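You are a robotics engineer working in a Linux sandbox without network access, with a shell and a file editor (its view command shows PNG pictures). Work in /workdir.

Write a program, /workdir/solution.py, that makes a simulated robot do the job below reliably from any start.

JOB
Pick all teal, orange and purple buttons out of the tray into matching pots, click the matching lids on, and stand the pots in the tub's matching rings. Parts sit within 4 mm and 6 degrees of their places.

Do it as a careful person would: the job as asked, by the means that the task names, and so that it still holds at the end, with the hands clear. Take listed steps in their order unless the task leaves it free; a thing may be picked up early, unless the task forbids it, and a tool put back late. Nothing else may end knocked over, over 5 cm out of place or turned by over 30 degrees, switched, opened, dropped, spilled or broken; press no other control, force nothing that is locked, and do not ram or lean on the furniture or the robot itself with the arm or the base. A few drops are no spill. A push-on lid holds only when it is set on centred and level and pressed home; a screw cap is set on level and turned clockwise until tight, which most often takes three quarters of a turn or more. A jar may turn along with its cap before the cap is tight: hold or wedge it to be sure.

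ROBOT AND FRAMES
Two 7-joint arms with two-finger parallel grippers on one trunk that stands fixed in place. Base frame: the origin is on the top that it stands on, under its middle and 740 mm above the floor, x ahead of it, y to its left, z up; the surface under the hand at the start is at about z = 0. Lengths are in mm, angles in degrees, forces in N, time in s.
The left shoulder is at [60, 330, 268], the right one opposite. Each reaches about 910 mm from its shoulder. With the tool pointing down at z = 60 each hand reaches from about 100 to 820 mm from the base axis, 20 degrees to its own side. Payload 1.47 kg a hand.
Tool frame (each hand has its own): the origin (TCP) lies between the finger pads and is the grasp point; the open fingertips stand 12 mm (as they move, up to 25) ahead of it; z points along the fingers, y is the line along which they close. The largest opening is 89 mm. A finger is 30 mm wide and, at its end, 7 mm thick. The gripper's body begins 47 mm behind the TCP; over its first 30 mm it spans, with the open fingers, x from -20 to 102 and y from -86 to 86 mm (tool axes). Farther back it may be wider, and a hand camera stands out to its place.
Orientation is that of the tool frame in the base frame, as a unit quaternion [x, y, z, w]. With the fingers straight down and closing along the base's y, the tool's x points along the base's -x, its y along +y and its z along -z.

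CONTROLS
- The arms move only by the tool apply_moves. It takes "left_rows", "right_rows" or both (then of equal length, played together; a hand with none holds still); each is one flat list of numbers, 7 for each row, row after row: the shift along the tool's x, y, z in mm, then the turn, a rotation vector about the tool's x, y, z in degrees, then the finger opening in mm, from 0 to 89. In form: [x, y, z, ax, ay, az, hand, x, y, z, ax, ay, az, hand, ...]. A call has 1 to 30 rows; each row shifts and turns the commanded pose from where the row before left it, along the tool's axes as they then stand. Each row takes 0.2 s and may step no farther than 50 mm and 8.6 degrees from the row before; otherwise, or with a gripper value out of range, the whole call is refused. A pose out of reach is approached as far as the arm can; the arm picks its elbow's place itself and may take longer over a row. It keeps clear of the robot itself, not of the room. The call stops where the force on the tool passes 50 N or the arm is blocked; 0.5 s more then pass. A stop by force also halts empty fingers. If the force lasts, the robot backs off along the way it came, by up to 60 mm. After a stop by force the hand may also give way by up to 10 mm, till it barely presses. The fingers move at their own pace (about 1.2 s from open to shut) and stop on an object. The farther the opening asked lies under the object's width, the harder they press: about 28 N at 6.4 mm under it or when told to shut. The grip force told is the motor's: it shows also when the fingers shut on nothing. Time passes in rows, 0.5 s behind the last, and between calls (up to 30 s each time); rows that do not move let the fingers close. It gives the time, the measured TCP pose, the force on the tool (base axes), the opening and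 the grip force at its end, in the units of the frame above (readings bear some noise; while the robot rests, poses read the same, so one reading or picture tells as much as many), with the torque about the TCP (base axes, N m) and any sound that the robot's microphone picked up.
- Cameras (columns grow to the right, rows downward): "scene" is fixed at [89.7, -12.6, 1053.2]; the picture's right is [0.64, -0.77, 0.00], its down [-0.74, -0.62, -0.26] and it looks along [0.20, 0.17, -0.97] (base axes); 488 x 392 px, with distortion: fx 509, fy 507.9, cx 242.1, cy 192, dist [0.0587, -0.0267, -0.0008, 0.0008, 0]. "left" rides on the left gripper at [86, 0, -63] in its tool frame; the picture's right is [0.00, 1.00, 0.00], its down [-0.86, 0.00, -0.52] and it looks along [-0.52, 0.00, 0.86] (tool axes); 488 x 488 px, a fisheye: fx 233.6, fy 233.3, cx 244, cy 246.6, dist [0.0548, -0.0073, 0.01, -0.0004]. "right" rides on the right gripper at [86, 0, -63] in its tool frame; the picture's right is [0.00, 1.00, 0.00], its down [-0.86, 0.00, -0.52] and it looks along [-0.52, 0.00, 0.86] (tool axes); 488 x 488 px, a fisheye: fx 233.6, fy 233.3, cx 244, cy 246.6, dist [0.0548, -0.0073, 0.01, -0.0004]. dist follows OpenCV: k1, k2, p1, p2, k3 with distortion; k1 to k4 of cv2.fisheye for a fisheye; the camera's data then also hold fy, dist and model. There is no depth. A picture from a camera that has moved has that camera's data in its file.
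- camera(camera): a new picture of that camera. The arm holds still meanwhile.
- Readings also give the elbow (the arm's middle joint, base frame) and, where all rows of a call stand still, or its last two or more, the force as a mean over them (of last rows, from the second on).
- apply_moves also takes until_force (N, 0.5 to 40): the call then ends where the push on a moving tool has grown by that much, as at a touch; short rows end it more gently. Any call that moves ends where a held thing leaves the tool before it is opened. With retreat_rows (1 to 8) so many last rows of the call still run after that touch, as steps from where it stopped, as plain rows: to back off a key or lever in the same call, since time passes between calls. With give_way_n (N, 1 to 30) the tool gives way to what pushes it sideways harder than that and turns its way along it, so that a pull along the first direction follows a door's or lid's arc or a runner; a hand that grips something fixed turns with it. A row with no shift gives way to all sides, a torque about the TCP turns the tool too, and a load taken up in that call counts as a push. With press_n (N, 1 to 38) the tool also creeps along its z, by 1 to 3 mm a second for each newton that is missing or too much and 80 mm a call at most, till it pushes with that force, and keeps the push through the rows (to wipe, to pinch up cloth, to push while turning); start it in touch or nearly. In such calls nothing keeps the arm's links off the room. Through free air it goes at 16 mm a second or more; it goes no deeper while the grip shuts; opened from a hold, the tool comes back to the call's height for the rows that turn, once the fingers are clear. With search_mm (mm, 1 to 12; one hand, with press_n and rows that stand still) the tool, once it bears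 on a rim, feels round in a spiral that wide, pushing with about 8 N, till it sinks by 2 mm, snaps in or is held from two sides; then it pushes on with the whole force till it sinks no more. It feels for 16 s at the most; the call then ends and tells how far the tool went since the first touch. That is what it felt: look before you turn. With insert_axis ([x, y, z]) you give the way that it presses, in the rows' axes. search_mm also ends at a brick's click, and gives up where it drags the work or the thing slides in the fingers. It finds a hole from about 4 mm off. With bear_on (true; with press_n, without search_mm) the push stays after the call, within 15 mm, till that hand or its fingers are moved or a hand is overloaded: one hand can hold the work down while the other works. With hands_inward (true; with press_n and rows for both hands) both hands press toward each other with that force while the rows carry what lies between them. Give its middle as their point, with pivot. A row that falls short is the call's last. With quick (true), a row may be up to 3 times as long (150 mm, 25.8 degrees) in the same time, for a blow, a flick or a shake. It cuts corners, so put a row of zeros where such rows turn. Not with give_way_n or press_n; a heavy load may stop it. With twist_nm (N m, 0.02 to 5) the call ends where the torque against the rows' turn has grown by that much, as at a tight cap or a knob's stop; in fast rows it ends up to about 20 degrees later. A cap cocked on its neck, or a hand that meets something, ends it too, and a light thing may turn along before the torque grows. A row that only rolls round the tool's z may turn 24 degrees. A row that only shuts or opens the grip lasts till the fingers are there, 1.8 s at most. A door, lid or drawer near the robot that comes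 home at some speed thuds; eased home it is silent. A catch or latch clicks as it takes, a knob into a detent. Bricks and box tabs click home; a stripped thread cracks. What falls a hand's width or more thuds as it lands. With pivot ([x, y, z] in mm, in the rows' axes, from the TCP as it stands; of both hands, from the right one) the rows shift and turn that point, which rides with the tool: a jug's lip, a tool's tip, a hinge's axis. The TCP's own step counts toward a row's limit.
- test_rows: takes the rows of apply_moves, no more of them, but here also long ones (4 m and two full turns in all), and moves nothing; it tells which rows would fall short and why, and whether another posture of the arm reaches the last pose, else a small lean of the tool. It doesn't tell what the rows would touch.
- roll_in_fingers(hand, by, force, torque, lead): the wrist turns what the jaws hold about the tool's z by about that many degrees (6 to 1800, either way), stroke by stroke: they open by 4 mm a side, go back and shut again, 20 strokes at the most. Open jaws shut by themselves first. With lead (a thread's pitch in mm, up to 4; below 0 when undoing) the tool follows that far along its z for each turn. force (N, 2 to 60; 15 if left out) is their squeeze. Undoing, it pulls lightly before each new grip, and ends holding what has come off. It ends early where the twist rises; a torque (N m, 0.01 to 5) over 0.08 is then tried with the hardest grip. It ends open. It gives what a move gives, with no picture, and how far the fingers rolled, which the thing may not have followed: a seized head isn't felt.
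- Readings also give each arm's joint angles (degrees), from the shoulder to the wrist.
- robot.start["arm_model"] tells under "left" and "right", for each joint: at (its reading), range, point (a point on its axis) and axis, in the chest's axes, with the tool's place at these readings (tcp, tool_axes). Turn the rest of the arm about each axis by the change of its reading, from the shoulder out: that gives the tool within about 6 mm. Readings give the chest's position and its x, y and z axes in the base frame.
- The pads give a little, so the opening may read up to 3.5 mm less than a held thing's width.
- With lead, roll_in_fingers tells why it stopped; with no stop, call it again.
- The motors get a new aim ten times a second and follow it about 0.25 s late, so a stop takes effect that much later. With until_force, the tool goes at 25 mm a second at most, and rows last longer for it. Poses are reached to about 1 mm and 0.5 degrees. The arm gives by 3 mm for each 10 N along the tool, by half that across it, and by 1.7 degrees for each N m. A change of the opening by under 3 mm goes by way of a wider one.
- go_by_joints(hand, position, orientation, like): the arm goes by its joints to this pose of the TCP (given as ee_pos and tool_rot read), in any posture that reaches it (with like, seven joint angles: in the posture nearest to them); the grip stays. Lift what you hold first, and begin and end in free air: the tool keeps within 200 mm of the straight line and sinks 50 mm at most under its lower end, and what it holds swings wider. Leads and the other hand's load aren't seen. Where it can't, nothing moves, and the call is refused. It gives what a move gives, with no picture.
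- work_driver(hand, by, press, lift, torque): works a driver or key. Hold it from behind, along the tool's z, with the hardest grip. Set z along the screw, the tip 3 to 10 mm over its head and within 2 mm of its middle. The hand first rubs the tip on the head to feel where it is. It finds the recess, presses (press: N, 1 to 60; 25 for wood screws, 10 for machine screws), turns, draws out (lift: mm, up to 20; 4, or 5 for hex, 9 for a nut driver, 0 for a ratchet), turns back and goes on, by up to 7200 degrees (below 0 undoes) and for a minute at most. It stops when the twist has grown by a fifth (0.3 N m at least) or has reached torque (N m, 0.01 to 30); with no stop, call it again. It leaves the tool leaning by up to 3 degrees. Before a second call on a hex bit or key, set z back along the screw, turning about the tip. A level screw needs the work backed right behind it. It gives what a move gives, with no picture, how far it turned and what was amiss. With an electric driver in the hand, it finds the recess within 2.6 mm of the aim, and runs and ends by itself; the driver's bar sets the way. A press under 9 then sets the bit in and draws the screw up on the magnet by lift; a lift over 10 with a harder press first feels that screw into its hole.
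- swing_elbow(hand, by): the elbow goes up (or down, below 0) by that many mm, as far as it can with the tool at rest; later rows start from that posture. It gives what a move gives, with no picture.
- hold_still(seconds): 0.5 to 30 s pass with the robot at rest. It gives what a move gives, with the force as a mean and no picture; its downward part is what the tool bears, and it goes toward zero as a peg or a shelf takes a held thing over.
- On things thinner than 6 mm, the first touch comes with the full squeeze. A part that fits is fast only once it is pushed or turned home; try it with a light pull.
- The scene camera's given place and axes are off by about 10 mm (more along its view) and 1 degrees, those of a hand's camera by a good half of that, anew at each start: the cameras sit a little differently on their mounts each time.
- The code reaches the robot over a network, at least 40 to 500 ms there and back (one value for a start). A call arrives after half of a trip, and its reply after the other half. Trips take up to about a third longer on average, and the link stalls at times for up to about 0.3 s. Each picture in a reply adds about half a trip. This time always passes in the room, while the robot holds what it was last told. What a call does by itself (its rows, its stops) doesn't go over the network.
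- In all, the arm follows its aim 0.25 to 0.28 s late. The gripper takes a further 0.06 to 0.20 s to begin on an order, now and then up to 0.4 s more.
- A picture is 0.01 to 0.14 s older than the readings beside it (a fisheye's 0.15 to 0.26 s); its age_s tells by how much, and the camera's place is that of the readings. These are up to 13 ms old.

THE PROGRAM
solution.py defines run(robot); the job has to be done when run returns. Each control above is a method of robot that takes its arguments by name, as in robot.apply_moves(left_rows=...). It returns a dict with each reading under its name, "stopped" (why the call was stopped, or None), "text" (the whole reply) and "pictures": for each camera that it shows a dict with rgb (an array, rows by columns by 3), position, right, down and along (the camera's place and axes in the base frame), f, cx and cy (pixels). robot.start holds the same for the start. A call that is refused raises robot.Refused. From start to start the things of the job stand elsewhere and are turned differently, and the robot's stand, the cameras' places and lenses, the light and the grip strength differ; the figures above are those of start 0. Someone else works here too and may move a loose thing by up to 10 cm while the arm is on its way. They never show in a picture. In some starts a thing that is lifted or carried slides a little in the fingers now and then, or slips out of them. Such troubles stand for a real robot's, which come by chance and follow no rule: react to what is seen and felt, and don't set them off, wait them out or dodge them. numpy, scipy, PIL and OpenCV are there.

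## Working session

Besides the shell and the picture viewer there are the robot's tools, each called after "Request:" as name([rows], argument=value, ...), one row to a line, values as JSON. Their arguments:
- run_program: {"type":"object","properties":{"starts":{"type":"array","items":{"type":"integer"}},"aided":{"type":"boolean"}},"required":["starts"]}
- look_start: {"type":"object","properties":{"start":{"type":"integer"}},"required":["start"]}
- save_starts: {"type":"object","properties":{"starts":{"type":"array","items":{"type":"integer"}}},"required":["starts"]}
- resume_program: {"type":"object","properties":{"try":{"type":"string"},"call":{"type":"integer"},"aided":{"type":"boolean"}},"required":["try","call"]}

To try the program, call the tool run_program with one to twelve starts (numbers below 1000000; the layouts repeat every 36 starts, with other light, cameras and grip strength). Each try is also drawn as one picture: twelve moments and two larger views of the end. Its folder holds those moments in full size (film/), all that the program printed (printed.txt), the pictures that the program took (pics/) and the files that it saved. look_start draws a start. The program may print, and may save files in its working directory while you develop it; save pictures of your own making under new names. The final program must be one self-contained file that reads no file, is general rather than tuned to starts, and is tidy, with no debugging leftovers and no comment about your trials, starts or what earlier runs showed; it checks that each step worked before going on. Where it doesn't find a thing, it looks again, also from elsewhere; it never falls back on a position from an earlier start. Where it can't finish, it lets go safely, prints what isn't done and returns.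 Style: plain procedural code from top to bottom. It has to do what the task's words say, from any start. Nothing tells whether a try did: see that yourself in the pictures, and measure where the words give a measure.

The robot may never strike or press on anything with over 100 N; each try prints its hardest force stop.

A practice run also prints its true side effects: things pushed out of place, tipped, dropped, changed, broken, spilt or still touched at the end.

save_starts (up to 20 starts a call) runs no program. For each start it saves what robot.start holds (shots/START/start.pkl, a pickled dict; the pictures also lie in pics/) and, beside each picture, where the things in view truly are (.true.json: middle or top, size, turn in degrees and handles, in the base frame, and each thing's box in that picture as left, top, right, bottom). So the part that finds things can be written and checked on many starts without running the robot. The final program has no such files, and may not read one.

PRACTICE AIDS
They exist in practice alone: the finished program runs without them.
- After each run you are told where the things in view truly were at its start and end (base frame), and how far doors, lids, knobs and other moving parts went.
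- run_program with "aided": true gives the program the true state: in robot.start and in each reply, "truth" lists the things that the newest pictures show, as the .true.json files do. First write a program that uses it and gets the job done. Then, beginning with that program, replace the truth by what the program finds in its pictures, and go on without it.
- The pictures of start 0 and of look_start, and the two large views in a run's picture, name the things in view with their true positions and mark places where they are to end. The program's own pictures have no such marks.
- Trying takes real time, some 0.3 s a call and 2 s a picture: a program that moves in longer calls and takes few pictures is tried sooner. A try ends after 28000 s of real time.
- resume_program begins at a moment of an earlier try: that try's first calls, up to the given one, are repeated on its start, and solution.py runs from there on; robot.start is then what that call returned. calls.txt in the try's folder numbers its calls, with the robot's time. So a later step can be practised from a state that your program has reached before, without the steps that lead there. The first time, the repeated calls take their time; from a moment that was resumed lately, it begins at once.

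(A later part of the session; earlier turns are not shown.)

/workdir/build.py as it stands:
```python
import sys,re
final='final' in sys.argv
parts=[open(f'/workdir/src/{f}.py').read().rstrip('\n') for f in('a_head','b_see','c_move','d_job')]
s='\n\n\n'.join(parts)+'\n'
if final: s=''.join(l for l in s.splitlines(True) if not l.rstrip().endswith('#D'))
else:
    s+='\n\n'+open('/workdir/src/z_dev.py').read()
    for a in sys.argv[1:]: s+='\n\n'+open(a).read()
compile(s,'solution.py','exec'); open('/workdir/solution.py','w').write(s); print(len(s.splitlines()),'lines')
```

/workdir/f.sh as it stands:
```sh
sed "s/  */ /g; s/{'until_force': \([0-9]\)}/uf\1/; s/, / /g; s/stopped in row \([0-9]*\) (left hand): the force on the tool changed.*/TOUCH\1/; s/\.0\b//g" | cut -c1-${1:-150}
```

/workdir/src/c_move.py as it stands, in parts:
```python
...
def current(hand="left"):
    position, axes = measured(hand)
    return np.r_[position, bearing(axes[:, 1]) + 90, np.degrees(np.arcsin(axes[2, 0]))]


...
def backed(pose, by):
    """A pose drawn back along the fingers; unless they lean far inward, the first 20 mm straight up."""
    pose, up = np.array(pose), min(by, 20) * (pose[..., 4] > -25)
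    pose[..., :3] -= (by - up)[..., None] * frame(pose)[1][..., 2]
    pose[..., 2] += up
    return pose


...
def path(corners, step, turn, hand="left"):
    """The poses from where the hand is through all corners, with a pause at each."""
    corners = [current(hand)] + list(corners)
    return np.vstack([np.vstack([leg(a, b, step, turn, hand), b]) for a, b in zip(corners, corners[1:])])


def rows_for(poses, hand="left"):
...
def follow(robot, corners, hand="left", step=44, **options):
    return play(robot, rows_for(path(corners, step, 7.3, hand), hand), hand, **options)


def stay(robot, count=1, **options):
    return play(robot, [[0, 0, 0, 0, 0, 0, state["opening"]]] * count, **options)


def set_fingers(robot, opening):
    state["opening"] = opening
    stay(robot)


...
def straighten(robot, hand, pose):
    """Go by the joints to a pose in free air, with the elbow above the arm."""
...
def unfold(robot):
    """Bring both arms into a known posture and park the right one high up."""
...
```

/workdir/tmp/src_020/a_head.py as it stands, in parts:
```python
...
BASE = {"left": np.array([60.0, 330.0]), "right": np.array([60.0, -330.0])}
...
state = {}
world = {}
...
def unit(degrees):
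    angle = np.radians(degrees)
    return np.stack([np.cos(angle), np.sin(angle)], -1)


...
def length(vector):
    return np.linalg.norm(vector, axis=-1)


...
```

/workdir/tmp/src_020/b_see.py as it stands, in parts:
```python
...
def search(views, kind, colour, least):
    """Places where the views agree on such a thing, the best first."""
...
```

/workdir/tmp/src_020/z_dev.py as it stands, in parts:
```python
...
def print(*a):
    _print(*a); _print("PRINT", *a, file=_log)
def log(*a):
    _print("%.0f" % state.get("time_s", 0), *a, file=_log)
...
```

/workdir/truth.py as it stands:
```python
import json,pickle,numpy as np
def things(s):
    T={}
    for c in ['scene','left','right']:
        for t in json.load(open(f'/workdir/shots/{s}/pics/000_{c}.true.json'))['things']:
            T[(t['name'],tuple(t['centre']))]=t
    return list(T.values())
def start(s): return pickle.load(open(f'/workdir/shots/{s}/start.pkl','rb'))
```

```bash
cd /workdir; for s in 88 98; do grep -n "refused\|PRINT\|PICK" runs/024_start$s/log.txt | head -12 | ./f.sh 290; echo; done; grep -n -B3 "PRINT" runs/024_start85/log.txt | head -24 | ./f.sh 200; grep "thing\|tray" runs/024_start85/log.txt | head -26 | ./f.sh 90
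```

```text
51:56 PICK purple button [149. 319.]
55:77 refused [[190 307 91 -17 -30]] left hand would fall short: row 7 8 (row 7: the arm would meet the robot's body; short by 22 mm and 0 degrees; no clear posture reaches the last pose from here)
56:77 refused [[190 307 190 -17 -30] [190 307 91 -17 -30]] left hand would fall short: row 7 8 9 10 (row 7: the arm would meet the robot's body; short by 6 mm and 0 degrees; no clear posture reaches the last pose from here)
57:77 refused [[189 295 91 -27 -30]] left hand would fall short: row 7 8 (row 7: the arm would meet the robot's body; short by 22 mm and 0 degrees; no clear posture reaches the last pose from here)
58:77 refused [[189 295 190 -27 -30] [189 295 91 -27 -30]] left hand would fall short: row 9 10 (row 9: the arm would meet the robot's body; short by 22 mm and 0 degrees; no clear posture reaches the last pose from here)
59:PRINT Looking again: there is no free way for the hand with the purple button
102:122 PICK purple button [157. 273.]
121:153 PICK orange button [158. 154.]
136:177 PICK teal button [143. 106.]
152:200 PICK orange button [148. 57.]
169:227 PICK orange button [124. 13.]
184:250 PICK purple button [340. 113.]

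54:51 PICK orange button [153. 323.]
58:72 refused [[191 296 91 -35 -30]] left hand would fall short: row 5 6 7 8 (row 5: the arm would meet the robot's body; short by 5 mm and 0 degrees; no clear posture reaches the last pose from here)
59:72 refused [[191 296 190 -35 -30] [191 296 91 -35 -30]] left hand would fall short: row 8 9 10 11 (row 8: the arm would meet the robot's body; short by 6 mm and 0 degrees; no clear posture reaches the last pose from here)
60:72 refused [[194 337 91 15 -30]] left hand would fall short: row 5 6 7 8 (row 5: the arm would meet the robot's body; short by 5 mm and 0 degrees; no clear posture reaches the last pose from here)
61:72 refused [[194 337 190 15 -30] [194 337 91 15 -30]] left hand would fall short: row 7 8 9 10 (row 7: the arm would meet the robot's body; short by 6 mm and 0 degrees; no clear posture reaches the last pose from here)
62:72 refused [[191 302 91 -25 -30]] left hand would fall short: row 5 6 7 8 (row 5: the arm would meet the robot's body; short by 5 mm and 0 degrees; no clear posture reaches the last pose from here)
63:72 refused [[191 302 190 -25 -30] [191 302 91 -25 -30]] left hand would fall short: row 7 8 9 10 (row 7: the arm would meet the robot's body; short by 5 mm and 0 degrees; no clear posture reaches the last pose from here)
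64:PRINT Looking again: there is no free way for the hand with the orange button
107:114 PICK orange button [218. 328.]
125:147 PICK teal button [229. 276.]
142:170 PICK teal button [ 95. 134.]
158:193 PICK purple button [201. 156.]

111-179 . l 9 uf3 [164.7 57.4 26.1 -19 -0] w 32.5 Fz 0.2 [13 -10 61 164 24 23 32] 
112-181 . l 1 [164.8 57.4 26.1 -19 0.1] w 2.6 Fz -0.3 [13 -10 61 164 24 23 32] 
113-182 . l 1 [164.8 57.4 26.1 -19 0.1] w 31.5 Fz -0.3 [13 -10 61 164 24 23 32] 
114:PRINT Looking again: the fingers missed the purple button
--
203-331 . l 3 [366.6 351 117.2 -35.6 0.3] w 30.5 Fz 0.7 [9 -22 -14 158 -7 43 -34] 
204-331 locate pic 49 teal pot fit 0.95 share 0.96 shift [-0.2 -0.3] ERR prior [0.3 0.1] best [0.3 0.1] found [ 0.1 -0.2] z 21 tilt 0
205-331 PICK orange button [352. 10.]
206:PRINT Looking again: there is no free way for the hand with the orange button
--
305-502 . l 3 [457.3 308 114.2 257.2 -0.2] w 30.5 Fz -0.5 [-13 -3 16 141 1 42 -100] 
306-502 locate pic 76 orange pot fit 0.99 share 1.00 shift [-0.2 -0.3] ERR prior [-0. -0.1] best [-0. -0.1] found [-0.2 -0.4] z 21 tilt 0
307-502 PICK orange button [352. 11.]
308:PRINT Looking again: there is no free way for the hand with the orange button
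--
339-563 thing black button [332. 164.] 0.97 
340-563 thing black button [287. 119.] 0.97 
341-563 PICK orange button [352. 10.]
342:PRINT Looking again: there is no free way for the hand with the orange button
--
374-628 thing black button [287. 119.] 0.97 
375-628 thing black button [331. 165.] 0.95 
376-628 PICK orange button [352. 10.]
377:PRINT Looking again: there is no free way for the hand with the orange button
63 tray [290.5 120.5] (np.float32(0.09661316) np.float64(0))
63 thing teal lid [274. -85.] 0.94 err [ 0.6 -0.2]
63 thing orange lid [394. -76.] 1.00 
63 thing purple lid [ 347. -184.] 0.96 
63 thing teal pot [375. 345.] 0.99 err [0.5 0.7]
63 thing orange pot [464. 317.] 0.99 err [ 0.2 -0.1]
63 thing purple pot [285. 340.] 0.96 err [0.6 0.4]
63 thing teal button [301. 26.] 1.00 err [ 1.1 -0.4]
63 thing teal button [ 494. -148.] 0.99 err [-0.4 -0.3]
63 thing teal button [ 427. -152.] 0.99 err [-0. -0.2]
63 thing teal button [329. 78.] 0.98 err [-0.1 -0.5]
63 thing orange button [250. 69.] 0.99 err [ 0.7 -0.4]
63 thing orange button [ 206. -126.] 0.99 err [ 0.3 -0.4]
63 thing orange button [352. 10.] 0.99 err [ 0.6 -1.1]
63 thing orange button [216. 338.] 0.98 err [ 0.1 -0.4]
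63 thing purple button [165. 57.] 1.00 err [ 0.5 -0. ]
63 thing purple button [130. 209.] 1.00 err [ 1.2 -0.3]
63 thing purple button [175. 127.] 0.99 err [ 0.2 -0.5]
63 thing pink button [289. 75.] 0.99 
63 thing pink button [249. 206.] 0.96 
63 thing black button [287. 119.] 0.97 
63 thing black button [334. 164.] 0.97 
242 thing teal lid [274. -85.] 0.95 err [ 0.6 -0.1]
242 thing orange lid [394. -76.] 1.00 
242 thing purple lid [ 346. -184.] 0.97 
242 thing teal pot [375. 345.] 0.98 err [0.7 0.6]
```

```bash
cd /workdir && grep -B12 "in the way over" runs/024_start88/log.txt | ./f.sh 200; echo; grep -B14 "did not click" runs/024_start84/log.txt | ./f.sh 330; echo;  grep -B6 "not where" runs/024_start76/log.txt | ./f.sh 200; for s in 75 85 89; do grep -B7 "fingers missed" runs/024_start$s/log.txt | ./f.sh 150; done
```

```text
256 . l 12 [337.7 111.2 101.2 2.1 0.2] w 32.3 Fz 0.4 [8 -11 30 150 8 39 34] 
256 over [340. 113. 30. 2. 0.] twist 40 room 11.4 margin 111
256 locate pic 46 purple button fit 1.00 share 1.00 shift [0. 0.5] ERR prior [-0. -0.7] best [-0.7 -0.3] found [ 0. -0.2] z 11 tilt 0
259 . l 7 uf4 [341.7 113.1 48.4 2.2 -0.3] w 32.3 Fz 0.6 [6 0 31 152 0 28 39] 
260 . l 2 uf4 [340 112 49.6 2.2 -0.2] w 32.3 Fz -0.1 [6 0 31 152 1 28 39] 
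263 . l 9 uf3 [340 112 31.4 2.3 0.1] w 32.3 Fz -0.3 [6 3 30 152 -3 24 43] 
264 . l 1 [340 112 31.4 2.3 0.1] w 18.6 Fz -0.4 [6 3 30 152 -4 24 43] 
266 . l 4 [337.7 112.4 89.4 2.3 0.1] w 18.6 Fz 0.4 [7 -9 31 151 8 36 34] 
268 . l 7 [284.6 337.7 107.6 41.9 0.1] w 18.6 Fz 0.4 [-12 -43 13 173 11 50 31] 
268 over [284. 337. 72. 42. 0.] twist 40 room 30.3 margin 20
268 locate pic 47 purple pot fit 0.95 share 0.97 shift [0. 0.9] ERR prior [-0.7 0.7] best [-0.7 1.2] found [-0.6 1.6] z 21 tilt 0
271 . l 9 uf3 [285.1 337.2 67.4 41.9 0.1] w 18.6 Fz 0 [-11 -34 14 176 13 37 31] TOUCH9
PRINT Looking again: something is in the way over the purple pot

463 . l 7 uf4 [460.7 -67.1 41.3 54.6 -0.3] w 73.1 Fz 0.8 [6 42 44 103 -37 50 123] 
464 . l 2 uf4 [458.7 -67.7 41.6 55.1 0.3] w 73.1 Fz 0.6 [6 42 44 103 -37 50 124] 
466 . l 9 uf3 [460.5 -68 23.6 55.1 0.1] w 73.1 Fz -0.3 [6 44 44 103 -40 49 125] 
468 . l 1 [460.3 -68.3 23.7 55.1 -0.2] w 58.4 Fz 0.3 [6 44 44 103 -40 48 125] 
469 . l 4 [458.9 -68.3 81.6 55.1 -0.2] w 58.4 Fz -0.1 [4 38 48 102 -34 54 122] 
473 . l 17 [261.3 447.8 101.4 100.3 0.1] w 58 Fz -0.5 [-160 60 123 168 -52 67 109] 
473 over [258. 446. 59. 100. 0.] twist 70 room 23.1 margin 22
473 inhand pic 72 purple lid [-0.79 0.59]
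473 locate pic 72 purple pot fit 1.00 share 1.00 shift [ 0.2 -0.2] ERR prior [ 0.1 -0.4] best [ 0.1 -0.6] found [ 0.3 -0.5] z 21 tilt 0
477 . l 5 uf4 [257.4 446.6 69.6 100.2 0] w 58 Fz 0.5 [-141 113 102 167 -83 115 125] 
478 . l 2 uf4 [257.2 447.7 70.5 100.2 -0] w 58 Fz -0.4 [-141 111 102 167 -82 113 125] 
479 . l 6 uf3 [257.4 447.7 67.8 100.2 0] w 58 Fz -0.2 [-142 109 101 167 -82 111 125] 
492 . l 5 {'press_n': 16 'search_mm': 5} [257.5 447.5 61.8 100.2 0] w 58 Fz 1.1 [-141 117 99 168 -87 118 125] ["left hand out of reach approached as far as the arm can: row 1 3 4 5 (row 1: the arm would meet the robot's body; short by 0 mm and 0 degrees)"]
492 lid height 3.1 
PRINT Looking again: the purple lid did not click on

159 . l 3 [354.4 331.3 115.8 10.4 0] w 29.6 Fz 0.7 [20 -26 -21 160 -13 45 20] 
159 locate pic 27 teal pot fit 0.93 share 0.97 shift [-0.6 -0. ] ERR prior [-0.2 0.4] best [-0.7 0.3] found [-0.7 0.4] z 21 tilt 0
159 PICK purple pot [273. 304.]
162 . l 7 [274.2 304.4 108.9 52.8 -0.1] w 67.3 Fz 0.1 [12 -46 -7 175 -6 51 64] 
162 over [273. 304. 38. 53. 0.] twist 60 room 21.6 margin 4
162 locate pic 28 purple pot fit 0.00 share 0.00 shift [0. 0.] ERR prior [-16.3 71.6] best [-16.4 72. ] found [-16.3 71.6] z 21 tilt 0
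PRINT Looking again: the purple pot is not where it was
116 over [ 182. 140. 26. -177. 0.] twist -120 room 11.7 margin 13
116 locate pic 19 purple button fit 1.00 share 1.00 shift [0.2 1. ] ERR prior [-0.5 -0.6] best [-1.2 0.7] found [-0.3 0.4] z 7 tilt 0
119 . l 7 uf4 [181.2 139.5 45.1 183 -0] w 32.3 Fz -1.3 [58 -26 -1 177 -1 29 -118] 
120 . l 2 uf4 [182.1 141.9 44.9 182.5 -0.3] w 32.3 Fz 0.4 [58 -27 -1 177 -1 29 -119] 
123 . l 9 uf3 [180.4 141.3 26.2 182.5 0.2] w 32.3 Fz -0.1 [58 -20 -2 178 -1 22 -119] 
124 . l 1 [180.4 141.3 26.2 182.6 0.2] w 3.1 Fz 0 [58 -20 -2 178 -1 22 -119] 
126 . l 1 [180.4 141.3 26.1 182.6 0.2] w 31.8 Fz 0.3 [58 -20 -2 178 -1 22 -119] 
PRINT Looking again: the fingers missed the purple button
173 . l 15 [165.5 57.1 96.8 -18.9 -0] w 32.5 Fz 0.1 [24 -30 48 160 32 45 26] 
173 over [165. 57. 26. -19. 0.] twist 50 room 20.5 margin 81
173 locate pic 25 purple button fit 1.00 share 1.00 shift [-0.7 0.3] ERR prior [ 0.5 -0.1] best [-1.1 0.2] found [-0.3 0.1] z 7 tilt 0
176 . l 7 uf4 [164.1 56.6 43.7 -19 -0.1] w 32.5 Fz 1.3 [19 -16 56 163 30 29 28] 
179 . l 9 uf3 [164.7 57.4 26.1 -19 -0] w 32.5 Fz 0.2 [13 -10 61 164 24 23 32] 
181 . l 1 [164.8 57.4 26.1 -19 0.1] w 2.6 Fz -0.3 [13 -10 61 164 24 23 32] 
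182 . l 1 [164.8 57.4 26.1 -19 0.1] w 31.5 Fz -0.3 [13 -10 61 164 24 23 32] 
PRINT Looking again: the fingers missed the purple button
179 over [127. 79. 26. 5. 0.] twist 80 room 25.1 margin 48
179 locate pic 26 teal button fit 1.00 share 0.94 shift [-1.1 0.1] ERR prior [0.4 1.3] best [-1.2 1.5] found [-0.7 1.4] z 7 tilt 0
182 . l 6 uf4 [127.6 77.9 46.5 4.9 -0.1] w 31.3 Fz -0.4 [44 -21 37 169 26 29 61] 
183 . l 2 uf4 [126.7 78.5 44.4 4.9 -0.1] w 31.3 Fz 1 [44 -20 38 170 26 29 61] 
186 . l 9 uf3 [127 78.8 26.8 5 0.3] w 31.3 Fz 0.5 [42 -15 40 170 25 22 63] 
187 . l 1 [127 78.8 26.8 5 0.3] w 3.7 Fz 0.5 [42 -15 40 170 25 22 63] 
189 . l 1 [127 78.8 26.7 5 0.3] w 32.4 Fz -0.5 [42 -15 40 170 25 22 63] 
PRINT Looking again: the fingers missed the teal button
```

```bash
cd /workdir && python3 summ.py 024 | grep -v "no free way" | cut -c1-200; grep "thing purple button" runs/024_start85/log.txt | head -6; grep "thing purple button" runs/024_start75/log.txt | head -6;  grep "thing teal button" runs/024_start89/log.txt | head -8
```

```text
== 024_start75 real 755 s
   calibrate left [  1.8  -0.9 -20.4   0.3  -0.4   0.1] misfit 0.15 25 | panel 1574 turn 0 slope 0.58 foot 528 -107 336 | panel 27 turn 2 slope 0.5 foot 501 506 656
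   lids ['0.6s', '-1.2s', '0.1s'] rings ['0.0', '0.2', '0.1'] searches 2 refused 0 setdown 0 surveys 4
   |j| max [ 69  76  67 178  49  92 142] room min 1.8
   button 0.91/0.47/2.1 pot 0.86/0.91/1.8 lid 1.00/0.96/0.9 closed 0.84/0.95/1.9 ring 0.99/0.37/0.9
   126 Looking again: the fingers missed the purple button
   699 Done.
== 024_start76 real 704 s
   calibrate left [-1.4 -2.4  7.6 -0.1 -0.1 -0.9] misfit 0.2 23 | panel 827 turn 2 slope 0.58 foot 524 -105 333
   lids ['0.0s', '0.3s', '-0.3s'] rings ['0.4', '0.3', '0.2'] searches 2 refused 0 setdown 1 surveys 4
   |j| max [ 70  67 100 178  63  86 144] room min 6.1
   button 1.00/0.68/1.7 pot 0.00/0.00/73.4 lid 1.00/0.94/0.9 closed 1.00/0.92/1.2 ring 1.00/0.41/1.1
   162 Looking again: the purple pot is not where it was
   620 Done.
== 024_start77 real 733 s
   calibrate left [-2.1  4.  -7.6 -0.6  0.5  0.2] misfit 0.16 24 | panel 818 turn -2 slope 0.58 foot 512 -106 331 | panel 23 turn -2 slope 0.62 foot 444 558 625
   lids ['0.4s', '0.3s', '0.4s'] rings ['0.2', '0.0', '0.1'] searches 2 refused 0 setdown 1 surveys 3
   |j| max [ 73  65 124 180  44  86 143] room min 3.2
   button 1.00/0.65/1.7 pot 0.81/0.93/1.6 lid 0.84/0.97/0.6 closed 0.80/0.95/2.0 ring 0.99/0.34/0.6
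   689 Done.
== 024_start80 real 660 s
   calibrate left [ 2.9  5.1 -3.5 -0.1  0.5 -0.1] misfit 0.14 25 | panel 881 turn -2 slope 0.58 foot 512 -77 361 | panel 21 turn 0 slope 0.58 foot 468 528 612
   lids ['-0.1s', '0.1s', '0.0s'] rings ['0.2', '0.1', '0.1'] searches 3 refused 0 setdown 0 surveys 3
   |j| max [ 70  65 126 178  41  86 143] room min 5.2
   button 1.00/0.74/1.6 pot 0.83/0.93/1.2 lid 1.00/0.96/0.6 closed 0.95/1.00/0.6 ring 1.00/0.33/1.2
   610 Done.
== 024_start81 real 674 s
   calibrate left [ 0.5  0.5  2.   0.1 -0.3  0.3] misfit 0.14 24 | panel 1134 turn -2 slope 0.58 foot 516 -172 264 | panel 23 turn -6 slope 0.54 foot 412 594 661
   lids ['-0.1s', '0.2s', '0.0s'] rings ['0.1', '0.0', '0.0'] searches 3 refused 0 setdown 1 surveys 3
   |j| max [ 70  65  76 178  45  86 143] room min 2.4
   pot 0.64/0.84/1.5 button 0.91/0.41/4.5 lid 0.96/0.93/0.9 closed 0.97/0.92/1.1 ring 1.00/0.38/1.8
   573 Done.
== 024_start84 real 759 s
   calibrate left [-0.6  2.8  4.6  0.3  0.4  0. ] misfit 0.16 22 | panel 1098 turn 0 slope 0.58 foot 524 -7 445
   lids ['0.0s', '0.1s', '3.1-', '0.1s'] rings ['-0.2', '-0.1', '0.3'] searches 3 refused 0 setdown 2 surveys 4
   |j| max [160 117 123 179  87 118 149] room min 1.0
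   pot 0.84/0.93/1.2 button 0.98/0.44/1.9 lid 0.99/0.96/0.5 closed 0.87/0.97/1.4 ring 1.00/0.36/0.8
   492 Looking again: the purple lid did not click on
   702 Done.
== 024_start85 real 996 s
   calibrate left [ 1.3 -3.8  0.3  0.1 -0.5 -0.1] misfit 0.16 24 | panel 913 turn 2 slope 0.58 foot 520 -135 302
   lids [] rings [] searches 0 refused 0 setdown 0 surveys 12
   |j| max [ 70  78  90 177  83  94 144] room min 8.0
   button 0.87/0.56/1.5 pot 0.86/0.91/1.3
   182 Looking again: the fingers missed the purple button
   1082 Not done: one orange button lies loose; not all orange buttons were seen to go into their pot; the teal lid is not on; the orange lid is not on; the purple lid is not on; the teal pot is not i
== 024_start87 real 743 s
   calibrate left [ 3.7 -0.6  7.6  0.4 -0.2  0.1] misfit 0.14 23 | panel 1248 turn 0 slope 0.58 foot 512 -113 327
   lids ['0.0s', '-0.0s', '0.0s'] rings ['0.1', '0.0', '-0.1'] searches 3 refused 0 setdown 2 surveys 3
   |j| max [ 69  66 104 177  66  85 143] room min 3.0
   pot 0.87/0.93/1.4 button 0.88/0.47/4.9 lid 1.00/0.94/0.8 closed 1.00/1.00/1.6 ring 0.45/0.30/0.6
   622 Done.
== 024_start88 real 951 s
   calibrate left [ 6.6  1.4 -5.   0.1  0.4 -1.1] misfit 0.17 24 | panel 699 turn -2 slope 0.54 foot 515 -114 323
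   lids [] rings [] searches 0 refused 44 setdown 1 surveys 12
   |j| max [ 70  68 122 176  42  86 144] room min 4.8
   button 0.78/0.41/6.2 pot 0.50/0.58/1.7
   271 Looking again: something is in the way over the purple pot
   956 Not done: one purple button lies loose; not all purple buttons were seen to go into their pot; the teal lid is not on; the orange lid is not on; the purple lid is not on; the teal pot is not in
== 024_start89 real 758 s
   calibrate left [ 6.1  2.2 -1.9 -0.2  0.3 -0.2] misfit 0.16 23 | panel 742 turn 0 slope 0.58 foot 526 -104 334
   lids ['0.0s', '0.4s', '-0.0s'] rings ['0.1', '0.2', '-0.0'] searches 3 refused 0 setdown 1 surveys 4
   |j| max [ 74  66  85 178  36  86 144] room min 8.2
   pot 0.74/0.80/1.9 button 0.83/0.41/4.7 lid 0.98/0.76/0.6 closed 0.94/1.00/2.0 ring 1.00/0.36/1.1
   189 Looking again: the fingers missed the teal button
   710 Done.
== 024_start98 real 928 s
   calibrate left [ 2.4  6.1 -1.3  0.1 -0.6  0.1] misfit 0.16 24 | panel 730 turn 0 slope 0.58 foot 522 -198 237 | panel 20 turn 0 slope 0.58 foot 471 528 606
   lids [] rings [] searches 0 refused 60 setdown 0 surveys 12
   |j| max [ 69  65  40 178  34  86 144] room min 1.9
   button 0.94/0.44/2.1 pot 0.82/0.86/1.6
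   895 Not done: one orange button lies loose; not all orange buttons were seen to go into their pot; the teal lid is not on; the orange lid is not on; the purple lid is not on; the teal pot is not in
== 024_start103 real 720 s
   calibrate left [ 1.7  0.1  8.4 -0.1  0.1 -0.5] misfit 0.14 24 | panel 1065 turn 0 slope 0.58 foot 510 -112 326 | panel 22 turn 4 slope 0.46 foot 525 490 618
   lids ['-0.1s', '0.2s', '-0.3s'] rings ['0.4', '0.2', '-0.7'] searches 4 refused 0 setdown 0 surveys 3
   |j| max [ 70  80  51 178  50  96 143] room min 4.5
   button 0.91/0.44/5.2 pot 0.74/0.80/1.8 lid 1.00/0.99/1.2 closed 1.00/1.00/1.9 ring 1.00/0.33/1.6
   632 Done.
63    thing purple button [165.  57.] 1.00 err [ 0.5 -0. ]
63    thing purple button [130. 209.] 1.00 err [ 1.2 -0.3]
63    thing purple button [175. 127.] 0.99 err [ 0.2 -0.5]
242    thing purple button [166.   7.] 0.99 err [ 0.9 -0.5]
60    thing purple button [182. 140.] 1.00 err [ 0.5 -0.6]
60    thing purple button [351.  26.] 0.98 err [ 1. -0.]
60    thing purple button [ 390. -119.] 0.92 err [ 0.6 -1. ]
178    thing purple button [ 390. -119.] 0.99 err [ 0.5 -0.9]
178    thing purple button [351.  25.] 0.98 err [ 1.4 -0.6]
178    thing purple button [174. 206.] 0.98 err [ 0.5 -1.4]
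60    thing teal button [229. -38.] 0.97 err [-0.3 -0.8]
60    thing teal button [127.  79.] 0.96 err [ 0.5 -1.3]
60    thing teal button [241. 305.] 0.96 err [ 0.8 -1.5]
60    thing teal button [451. -62.] 0.89 err [ 0.1 -1. ]
239    thing teal button [144.   4.] 0.94 err [-0.2  0.5]
239    thing teal button [229. -38.] 0.92 err [-0.1 -0.5]
239    thing teal button [452. -61.] 0.90 err [ 0.5 -0.4]
```

```bash
cd /workdir && cat > tmp/x4.py <<'EOF'
def run(robot):
    state.update(robot.start, opening=89, heard="")
    world.update(mount={}, things=[], held=None, fixed=[])
    unfold(robot)
    phi=4
    def P(r,z,lean=-27): return np.r_[BASE['left']+r*unit(phi),z,phi,lean]
    def say(tag):
        c=current(); print(tag,'r %.1f z %.1f'%(length(c[:2]-BASE['left']),c[2]),c[3:].round(1),'w',state['left_gripper_width'],state['left_force'],state['stopped'],[l for l in state['text'].split('\n') if not l.startswith(('left_','right_','chest','time'))])
    p=np.r_[BASE['left']+280*unit(phi),200,phi,0]
    follow(robot,[p]); straighten(robot,'left',p)
    for op,r in ((89,84),(32,84)):
        state['opening']=op
        follow(robot,[P(150,120)]); set_fingers(robot,op)
        follow(robot,[backed(P(r,31),40)],step=15,until_force=5); say('b40')
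        follow(robot,[backed(P(r,31),20)],step=5,until_force=5); say('b20')
        follow(robot,[P(r,31)],step=3,until_force=5); say('in')
        follow(robot,[P(r,31)],step=3,until_force=5); say('again')
        set_fingers(robot,19); say('shut')
        stay(robot,3); say('stay')
        c=current()
        follow(robot,[backed(c,10)],step=5,until_force=5); say('out10')
        follow(robot,[backed(c,58)],step=15,until_force=5); say('out58')
    follow(robot,[P(150,120),p])
EOF
python3 build.py tmp/x4.py
```

```text
1354 lines
```

Request:
run_program(starts=[89], aided=true)

```text
start 89: the program crashed; ended at 40 s after 19 calls; force stops 1, the hardest at 50 N; side effects: none; picture: runs/025_start89/film.png
truly, at the start (base frame, mm): order tub middle [451.0, 94.0, 12.0], turned -86.0 degrees; teal button pot middle [513.0, 425.0, 21.0], turned -105.0 degrees; teal coat button middle [240.0, 307.0, 7.0], turned -83.0 degrees; teal coat button middle [127.0, 80.0, 7.0], turned 5.0 degrees; teal coat button middle [451.0, -61.0, 7.0], turned 111.0 degrees; teal coat button middle [229.0, -37.0, 7.0], turned 128.0 degrees; orange button pot middle [489.0, 302.0, 21.0], turned -9.0 degrees; orange coat button middle [218.0, 367.0, 7.0], turned -46.0 degrees; orange coat button middle [164.0, -57.0, 7.0], turned 3.0 degrees; orange coat button middle [163.0, 155.0, 7.0], turned 130.0 degrees; orange coat button middle [377.0, 301.0, 7.0], turned -34.0 degrees; purple button pot middle [319.0, 298.0, 21.0], turned -4.0 degrees; purple coat button middle [176.0, 95.0, 7.0], turned -18.0 degrees; purple coat button middle [412.0, 247.0, 7.0], turned 79.0 degrees; purple coat button middle [257.0, 26.0, 11.0], turned -45.0 degrees; teal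 snap lid middle [301.0, -55.0, 5.0], turned 95.0 degrees
truly, at the end (base frame, mm): order tub middle [451.0, 94.0, 12.0], turned -86.0 degrees; teal button pot middle [513.0, 425.0, 21.0], turned -105.0 degrees; teal coat button middle [240.0, 307.0, 7.0], turned -83.0 degrees; teal coat button middle [127.0, 80.0, 7.0], turned 5.0 degrees; teal coat button middle [451.0, -61.0, 7.0], turned 111.0 degrees; teal coat button middle [229.0, -37.0, 7.0], turned 128.0 degrees; orange button pot middle [489.0, 302.0, 21.0], turned -9.0 degrees; orange coat button middle [218.0, 367.0, 7.0], turned -46.0 degrees; orange coat button middle [164.0, -57.0, 7.0], turned 3.0 degrees; orange coat button middle [163.0, 155.0, 7.0], turned 130.0 degrees; orange coat button middle [377.0, 301.0, 7.0], turned -34.0 degrees; purple button pot middle [319.0, 298.0, 21.0], turned -4.0 degrees; purple coat button middle [176.0, 95.0, 7.0], turned -18.0 degrees; purple coat button middle [412.0, 247.0, 7.0], turned 79.0 degrees; purple coat button middle [257.0, 26.0, 11.0], turned -45.0 degrees; teal snap lid middle [301.0, -55.0, 5.0], turned 95.0 degrees
0.0, -10.0]"]
b20 r 93.2 z 48.7 [  3.9 -27.3] w 89.1 [0.8, 0.1, 0.1] None ["left joints allow a turn about the tool's z of: [0.0, 0.0]"]
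in r 85.5 z 32.5 [  4.4 -26.8] w 89.1 [0.2, -0.6, -0.2] None ["left joints allow a turn about the tool's z of: [0.0, 0.0]"]
again r 85.5 z 32.5 [  4.4 -26.8] w 89.1 [-0.5, 0.5, 0.3] None ["left joints allow a turn about the tool's z of: [0.0, 0.0]"]
shut r 92.7 z 34.8 [  4.4 -26.2] w 24.8 [10.8, -0.7, -1.2] None ["left joints allow a turn about the tool's z of: [220.0, -170.0]"]
stay r 92.7 z 34.8 [  4.4 -26.2] w 24.8 [10.8, -0.8, -0.5] None ["left joints allow a turn about the tool's z of: [220.0, -170.0]"]
out10 r 92.9 z 34.8 [  4.7 -26. ] w 24.8 [1.1, 1.2, -1.2] stopped in row 2 (left hand): the force on the tool changed by as much as was asked (hand on the robot's body); the commanded pose now lies on the row's line, as far along as the tool got ["left joints allow a turn about the tool's z of: [220.0, -220.0]", "stopped in row 2 (left hand): the force on the tool changed by as much as was asked (hand on the robot's body); the commanded pose now lies on the row's line, as far along as the tool got"]
out58 r 92.9 z 34.9 [  4.5 -26. ] w 24.8 [-0.4, -1.0, -0.5] stopped in row 1 (left hand): the force on the tool changed by as much as was asked (hand on the robot's body); the commanded pose now lies on the row's line, as far along as the tool got ["left joints allow a turn about the tool's z of: [220.0, -220.0]", "stopped in row 1 (left hand): the force on the tool changed by as much as was asked (hand on the robot's body); the commanded pose now lies on the row's line, as far along as the tool got"]
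Traceback (most recent call last):
  File "solution.py", line 1344, in run
    follow(robot,[P(150,120)]); set_fingers(robot,op)
    ~~~~~~^^^^^^^^^^^^^^^^^^^^
  File "solution.py", line 655, in follow
    return play(robot, rows_for(path(corners, step, 7.3, hand), hand), hand, **options)
  File "solution.py", line 649, in play
    raise Trouble("the arm was stopped: " + state["stopped"])
<run_path>.Trouble: the arm was stopped: stopped in row 3 (left hand): the force on the tool passed its limit at 50 N (the readings are from after the stop) (hand on the robot's body); the commanded pose is now the measured one
```

```bash
cd /workdir && cat > tmp/x3.py <<'EOF'
def run(robot):
    import re
    state.update(robot.start, opening=89, heard="")
    world.update(mount={}, things=[], held=None, fixed=[])
    unfold(robot)
    for phi,op in ((-7,32),(-7,19),(-35,32),(-67,32),(20,32)):
        p=np.r_[BASE['left']+280*unit(max(phi,-72)),200,max(phi,-72),0]
        state['opening']=op
        follow(robot,[p]); straighten(robot,'left',p); set_fingers(robot,op)
        for lean,tw in ((-24,0),(-30,0),(-30,10),(-30,-10),(-30,30),(-30,-30))[:6 if phi==-7 else 2]:
            o=''
            for z in (28,31,36,42,50,65):
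                P=[np.r_[BASE['left']+250*unit(max(phi,-72)),140,phi+tw,lean/2],np.r_[BASE['left']+170*unit(phi),z+10,phi+tw,lean]]+[np.r_[BASE['left']+r*unit(phi),z,phi+tw,lean] for r in (128,80)]
                t=robot.test_rows(left_rows=rows_for(np.array(P)).ravel().tolist())['text']
                m=re.search(r'short: row (\d+).*short by ([\d.]+)',t)
                o+=' %s'%('all' if not m else '%.0f'%(80+float(m[2])) if m[1]=='4' else 'row'+m[1])
            print(phi,'op',op,'lean',lean,'tw',tw,o)
EOF
python3 build.py tmp/x3.py; python3 - <<'EOF'
import glob,cv2,numpy as np,re
def P(r,i):
    F=sorted(glob.glob(f'/workdir/runs/{r}/pics/*_left.png'),key=lambda f:int(f.split('/')[-1].split('_')[0])); return cv2.imread(F[i])
L=open('runs/024_start85/log.txt').read()
i=[int(m[1]) for m in re.finditer(r'locate pic (\d+) teal button',L)]; print(i)
L=open('runs/024_start88/log.txt').read()
j=[int(m[1]) for m in re.finditer(r'locate pic (\d+) purple button',L)]; print(j)
ims=[P('024_start85',k) for k in i[:2]]+[P('024_start88',j[0])]
cv2.imwrite('tmp/m2.png',np.hstack([cv2.resize(im[20:400,54:434],None,fx=1.7,fy=1.7,interpolation=cv2.INTER_CUBIC) for im in ims]))
EOF
```

```text
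1348 lines
[44, 47, 68, 71]
[31, 46, 70]
```

Request:
run_program(starts=[88], aided=true)

```text
start 88: the program ran to its end; ended at 55 s after 129 calls; force stops 0; side effects: none; picture: runs/026_start88/film.png
truly, at the start (base frame, mm): order tub middle [445.0, 120.0, 12.0], turned -90.0 degrees; teal button pot middle [374.0, 305.0, 21.0], turned -93.0 degrees; teal coat button middle [315.0, 14.0, 11.0], turned 20.0 degrees; teal coat button middle [141.0, 106.0, 7.0], turned 112.0 degrees; teal coat button middle [372.0, -55.0, 7.0], turned -114.0 degrees; teal coat button middle [442.0, 280.0, 7.0], turned 97.0 degrees; orange button pot middle [475.0, 347.0, 21.0], turned -86.0 degrees; orange coat button middle [248.0, -45.0, 7.0], turned 12.0 degrees; orange coat button middle [123.0, 13.0, 7.0], turned -108.0 degrees; orange coat button middle [157.0, 153.0, 7.0], turned -94.0 degrees; orange coat button middle [148.0, 57.0, 7.0], turned -72.0 degrees; purple button pot middle [291.0, 330.0, 21.0], turned -64.0 degrees; purple coat button middle [157.0, 273.0, 7.0], turned -111.0 degrees; purple coat button middle [149.0, 319.0, 7.0], turned -124.0 degrees; purple coat button middle [340.0, 112.0, 11.0], turned 75.0 degrees; teal snap lid middle [286.0, -157.0, 5.0], turned -62.0 degrees
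truly, at the end (base frame, mm): order tub middle [445.0, 120.0, 12.0], turned -90.0 degrees; teal button pot middle [374.0, 305.0, 21.0], turned -93.0 degrees; teal coat button middle [315.0, 14.0, 11.0], turned 20.0 degrees; teal coat button middle [141.0, 106.0, 7.0], turned 112.0 degrees; teal coat button middle [372.0, -55.0, 7.0], turned -114.0 degrees; teal coat button middle [442.0, 280.0, 7.0], turned 97.0 degrees; orange button pot middle [475.0, 347.0, 21.0], turned -86.0 degrees; orange coat button middle [248.0, -45.0, 7.0], turned 12.0 degrees; orange coat button middle [123.0, 13.0, 7.0], turned -108.0 degrees; orange coat button middle [157.0, 153.0, 7.0], turned -94.0 degrees; orange coat button middle [148.0, 57.0, 7.0], turned -72.0 degrees; purple button pot middle [291.0, 330.0, 21.0], turned -64.0 degrees; purple coat button middle [157.0, 273.0, 7.0], turned -111.0 degrees; purple coat button middle [149.0, 319.0, 7.0], turned -124.0 degrees; purple coat button middle [340.0, 112.0, 11.0], turned 75.0 degrees; teal snap lid middle [286.0, -157.0, 5.0], turned -62.0 degrees
-7 op 32 lean -24 tw 0  102 101 102 105 108 108
-7 op 32 lean -30 tw 0  99 100 103 107 110 110
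-7 op 32 lean -30 tw 10  101 102 105 110 112 112
-7 op 32 lean -30 tw -10  99 102 104 108 111 111
-7 op 32 lean -30 tw 30  107 109 112 115 118 118
-7 op 32 lean -30 tw -30  107 109 112 115 118 118
-7 op 19 lean -24 tw 0  102 102 102 103 108 110
-7 op 19 lean -30 tw 0  97 99 102 105 110 111
-7 op 19 lean -30 tw 10  99 101 104 107 111 112
-7 op 19 lean -30 tw -10  98 99 102 105 111 111
-7 op 19 lean -30 tw 30  103 104 107 110 115 115
-7 op 19 lean -30 tw -30  103 104 107 110 115 115
-35 op 32 lean -24 tw 0  101 101 101 100 105 105
-35 op 32 lean -30 tw 0  94 97 99 104 107 107
-67 op 32 lean -24 tw 0  101 101 99 97 96 97
-67 op 32 lean -30 tw 0  86 88 91 94 99 99
20 op 32 lean -24 tw 0  102 102 102 105 108 108
20 op 32 lean -30 tw 0  98 100 103 106 109 109
```

View /workdir/tmp/m2.png

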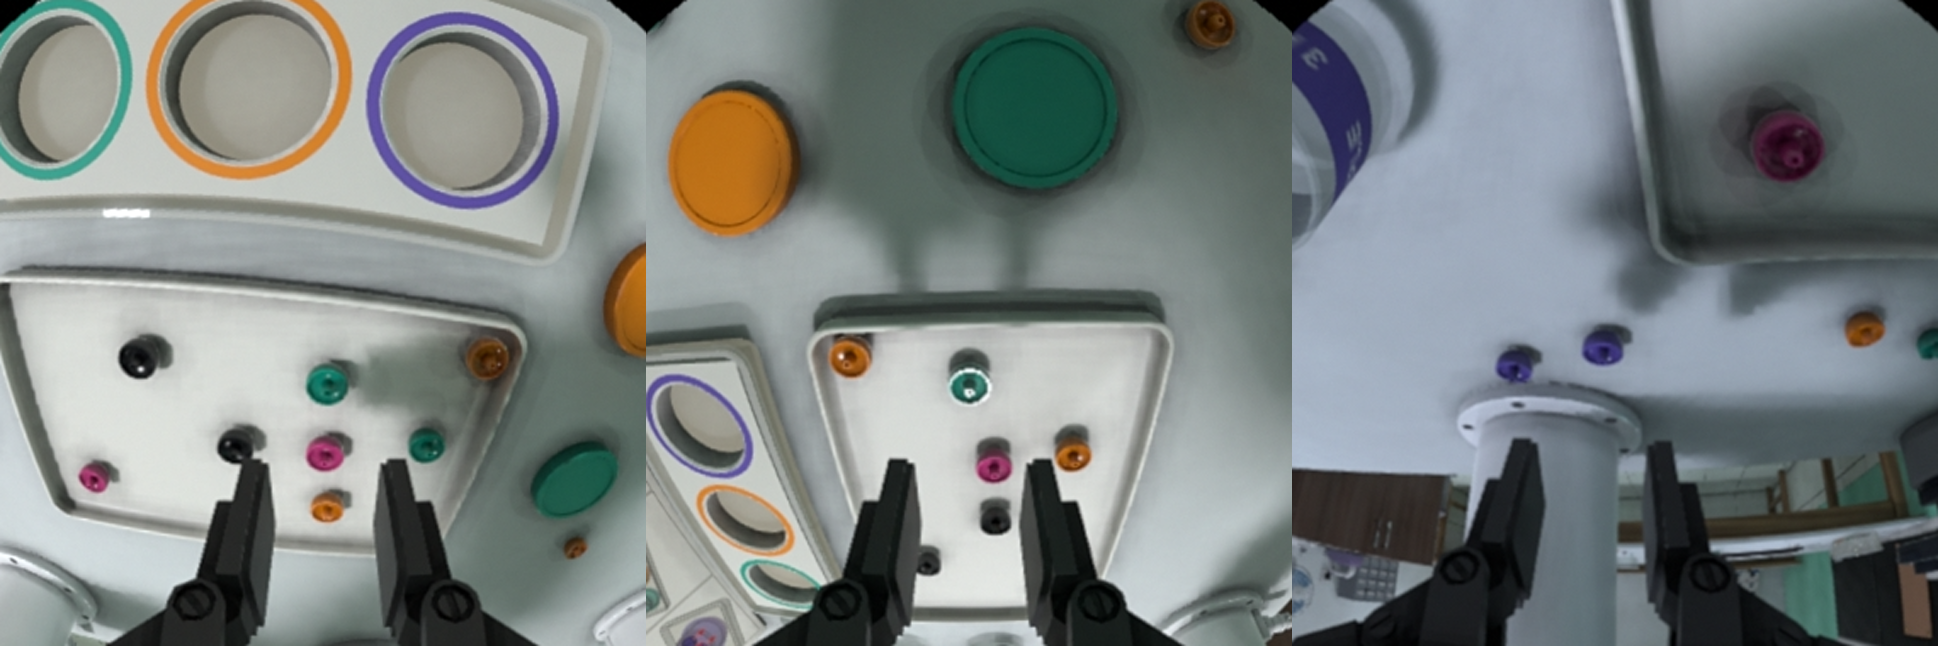

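```bash
cd /workdir && python3 - <<'EOF'
import glob,re,numpy as np
E={}
for f in glob.glob('runs/02[04]_start*/log.txt'):
    L=open(f).read().split('\n')
    for i,l in enumerate(L):
        m=re.search(r'locate pic \d+ \w+ (button|lid) fit ([-\d.]+) share ([\d.]+).* ERR prior \[([^\]]*)\] best \[([^\]]*)\] found \[([^\]]*)\]',l)
        o=[x for x in L[i-2:i] if ' over [' in x]
        if m and o:
            lean=float(o[-1].split('[')[1].split(']')[0].split()[4])
            E.setdefault((m[1],lean),[]).append([*map(float,m[4].split()),*map(float,m[5].split()),*map(float,m[6].split())])
for k in sorted(E):
    v=np.array(E[k]); v=v[np.abs(v[:,:2]).max(1)<8]; print(k,len(v),'mean',v.mean(0).round(1),'sd',v.std(0).round(1),'max',np.abs(v).max(0))
EOF
ls runs/024_start85/pics | head -5; python3 -c "
import sys; sys.path.insert(0,'/workdir')
from truth import things
print([t for t in things(13) if 'coat' in t['name']][:2])"
```

```text
('button', -35.0) 1 mean [ 0.4 -0.4 -0.3  0.9  1.2  1. ] sd [0. 0. 0. 0. 0. 0.] max [0.4 0.4 0.3 0.9 1.2 1. ]
('button', -30.0) 12 mean [ 0.6  0.3 -0.8  0.3  0.5  0.6] sd [0.6 0.4 1.1 0.5 1.1 0.5] max [1.8 0.9 3.1 1.2 2.6 1.7]
('button', -20.0) 23 mean [ 0.3  0.4 -1.3  0.5  0.3  0.7] sd [0.7 0.8 0.7 0.6 1.1 0.7] max [1.5 1.6 3.  1.6 3.4 1.7]
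('button', -10.0) 17 mean [ 0.4  0.2 -1.4  0.6 -0.1  0.6] sd [0.5 0.7 0.6 0.6 0.6 0.7] max [1.2 1.4 2.8 1.3 1.2 1.4]
('button', 0.0) 170 mean [ 0.   0.1 -1.2  0.4 -0.2  0.4] sd [1.1 0.7 0.8 0.7 1.5 0.7] max [6.2 1.9 3.3 2.8 6.2 2.5]
('button', 10.0) 2 mean [-1.  -0.2 -1.6  1.  -1.   1. ] sd [0.1 0.2 0.3 0.4 0.2 0.4] max [1.2 0.4 1.9 1.4 1.2 1.4]
('button', 20.0) 1 mean [ 0.5  0.4 -0.6  1.1 -1.8  0.9] sd [0. 0. 0. 0. 0. 0.] max [0.5 0.4 0.6 1.1 1.8 0.9]
('button', 30.0) 3 mean [-0.3 -0.9 -0.4 -0.2 -0.3 -0.2] sd [0.4 0.5 0.9 0.2 0.9 0.4] max [0.8 1.6 1.5 0.4 1.5 0.6]
('button', 40.0) 1 mean [-0.1 -0.1 -0.4 -0.3 -0.5 -0.3] sd [0. 0. 0. 0. 0. 0.] max [0.1 0.1 0.4 0.3 0.5 0.3]
('lid', 0.0) 15 mean [-0.  -0.3  1.1 -0.1 -0.   0.1] sd [0.4 0.7 0.7 0.7 0.5 0.6] max [1.  1.6 2.6 1.5 0.8 1.3]
000_left.json
000_left.png
000_right.json
000_right.png
000_scene.json
[{'name': 'teal coat button', 'centre': [300.0, 26.0, 11.0], 'size': [19.0, 19.0, 14.0], 'yaw': 2.0, 'tilt': 0, 'foot_top_z': [4.0, 19.0], 'box': [243, 46, 259, 61]}, {'name': 'teal coat button', 'centre': [427.0, -152.0, 7.0], 'size': [19.0, 19.0, 14.0], 'yaw': -85.0, 'tilt': 0, 'foot_top_z': [0.0, 15.0], 'box': [120, 150, 135, 164]}]
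```

```bash
cd /workdir && python3 - <<'EOF'
import glob,re,numpy as np
R=[]
for f in glob.glob('runs/02[04]_start*/log.txt'):
    for l in open(f):
        m=re.search(r'locate pic (\d+) (\w+) button fit ([-\d.]+) share ([\d.]+).* ERR prior \[([^\]]*)\] best \[([^\]]*)\] found \[([^\]]*)\]',l)
        if m:
            p,b,g=[np.array(list(map(float,m[k].split()))) for k in (5,6,7)]
            R.append((float(m[4]),np.hypot(*g),np.hypot(*b)))
            if np.hypot(*g)>2.7 or np.hypot(*p)>3: print(f.split('/')[1],m[1],m[2],m[3],m[4],p,b,g)
R=np.array(R)
for a,b in ((0,.45),(.45,.55),(.55,.7),(.7,1.1)):
    v=R[(R[:,0]>=a)&(R[:,0]<b)]; print(a,b,len(v),v[:,1:].mean(0).round(1),v[:,1:].max(0).round(1))
EOF
```

```text
024_start88 66 orange 0.78 0.41 [ 0.2 -0.1] [-2.9 -0.4] [-6.2 -0. ]
024_start88 67 orange 0.85 0.47 [-6.2 -0. ] [-2.8 -1.2] [-5.6 -0.7]
024_start103 31 purple 0.91 0.44 [0.1 0.2] [-2.3  1.2] [-5.1  0.8]
024_start103 32 purple 0.91 0.47 [-5.1  0.8] [-1.8  0.8] [-4.8  0.8]
024_start89 57 teal 0.91 0.47 [0.5 0.1] [-2.1 -0.7] [-4.7 -0. ]
024_start89 58 teal 0.90 0.47 [-4.7 -0.1] [-1.2 -0.4] [-4.   0.4]
024_start81 23 teal 1.00 0.53 [ 0.3 -0.2] [-2.5  0.5] [-3.4  0.4]
024_start81 44 purple 1.00 0.41 [ 1.  -1.1] [-1.1  1. ] [-3.3  1.6]
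024_start81 45 purple 0.93 0.47 [-3.3  1.7] [-1.4  0.2] [ 1.5 -0.2]
024_start81 46 purple 0.91 0.50 [ 1.5 -0.2] [-1.7 -0.2] [-4.5 -0.2]
020_start63 16 teal 1.00 0.76 [1.3 0.5] [1.  1.2] [2.6 1.7]
024_start87 36 teal 0.88 0.47 [-0.3 -0.4] [-1.8 -0.4] [-4.9  0.7]
024_start87 37 teal 0.89 0.50 [-4.9  0.7] [-1.4 -0.3] [-4.6  1. ]
0 0.45 9 [2.9 1.8] [6.2 2.9]
0.45 0.55 23 [2.8 2. ] [5.6 3.9]
0.55 0.7 19 [1.2 1.8] [2.2 3.1]
0.7 1.1 179 [1.  1.4] [3.1 3.2]
```

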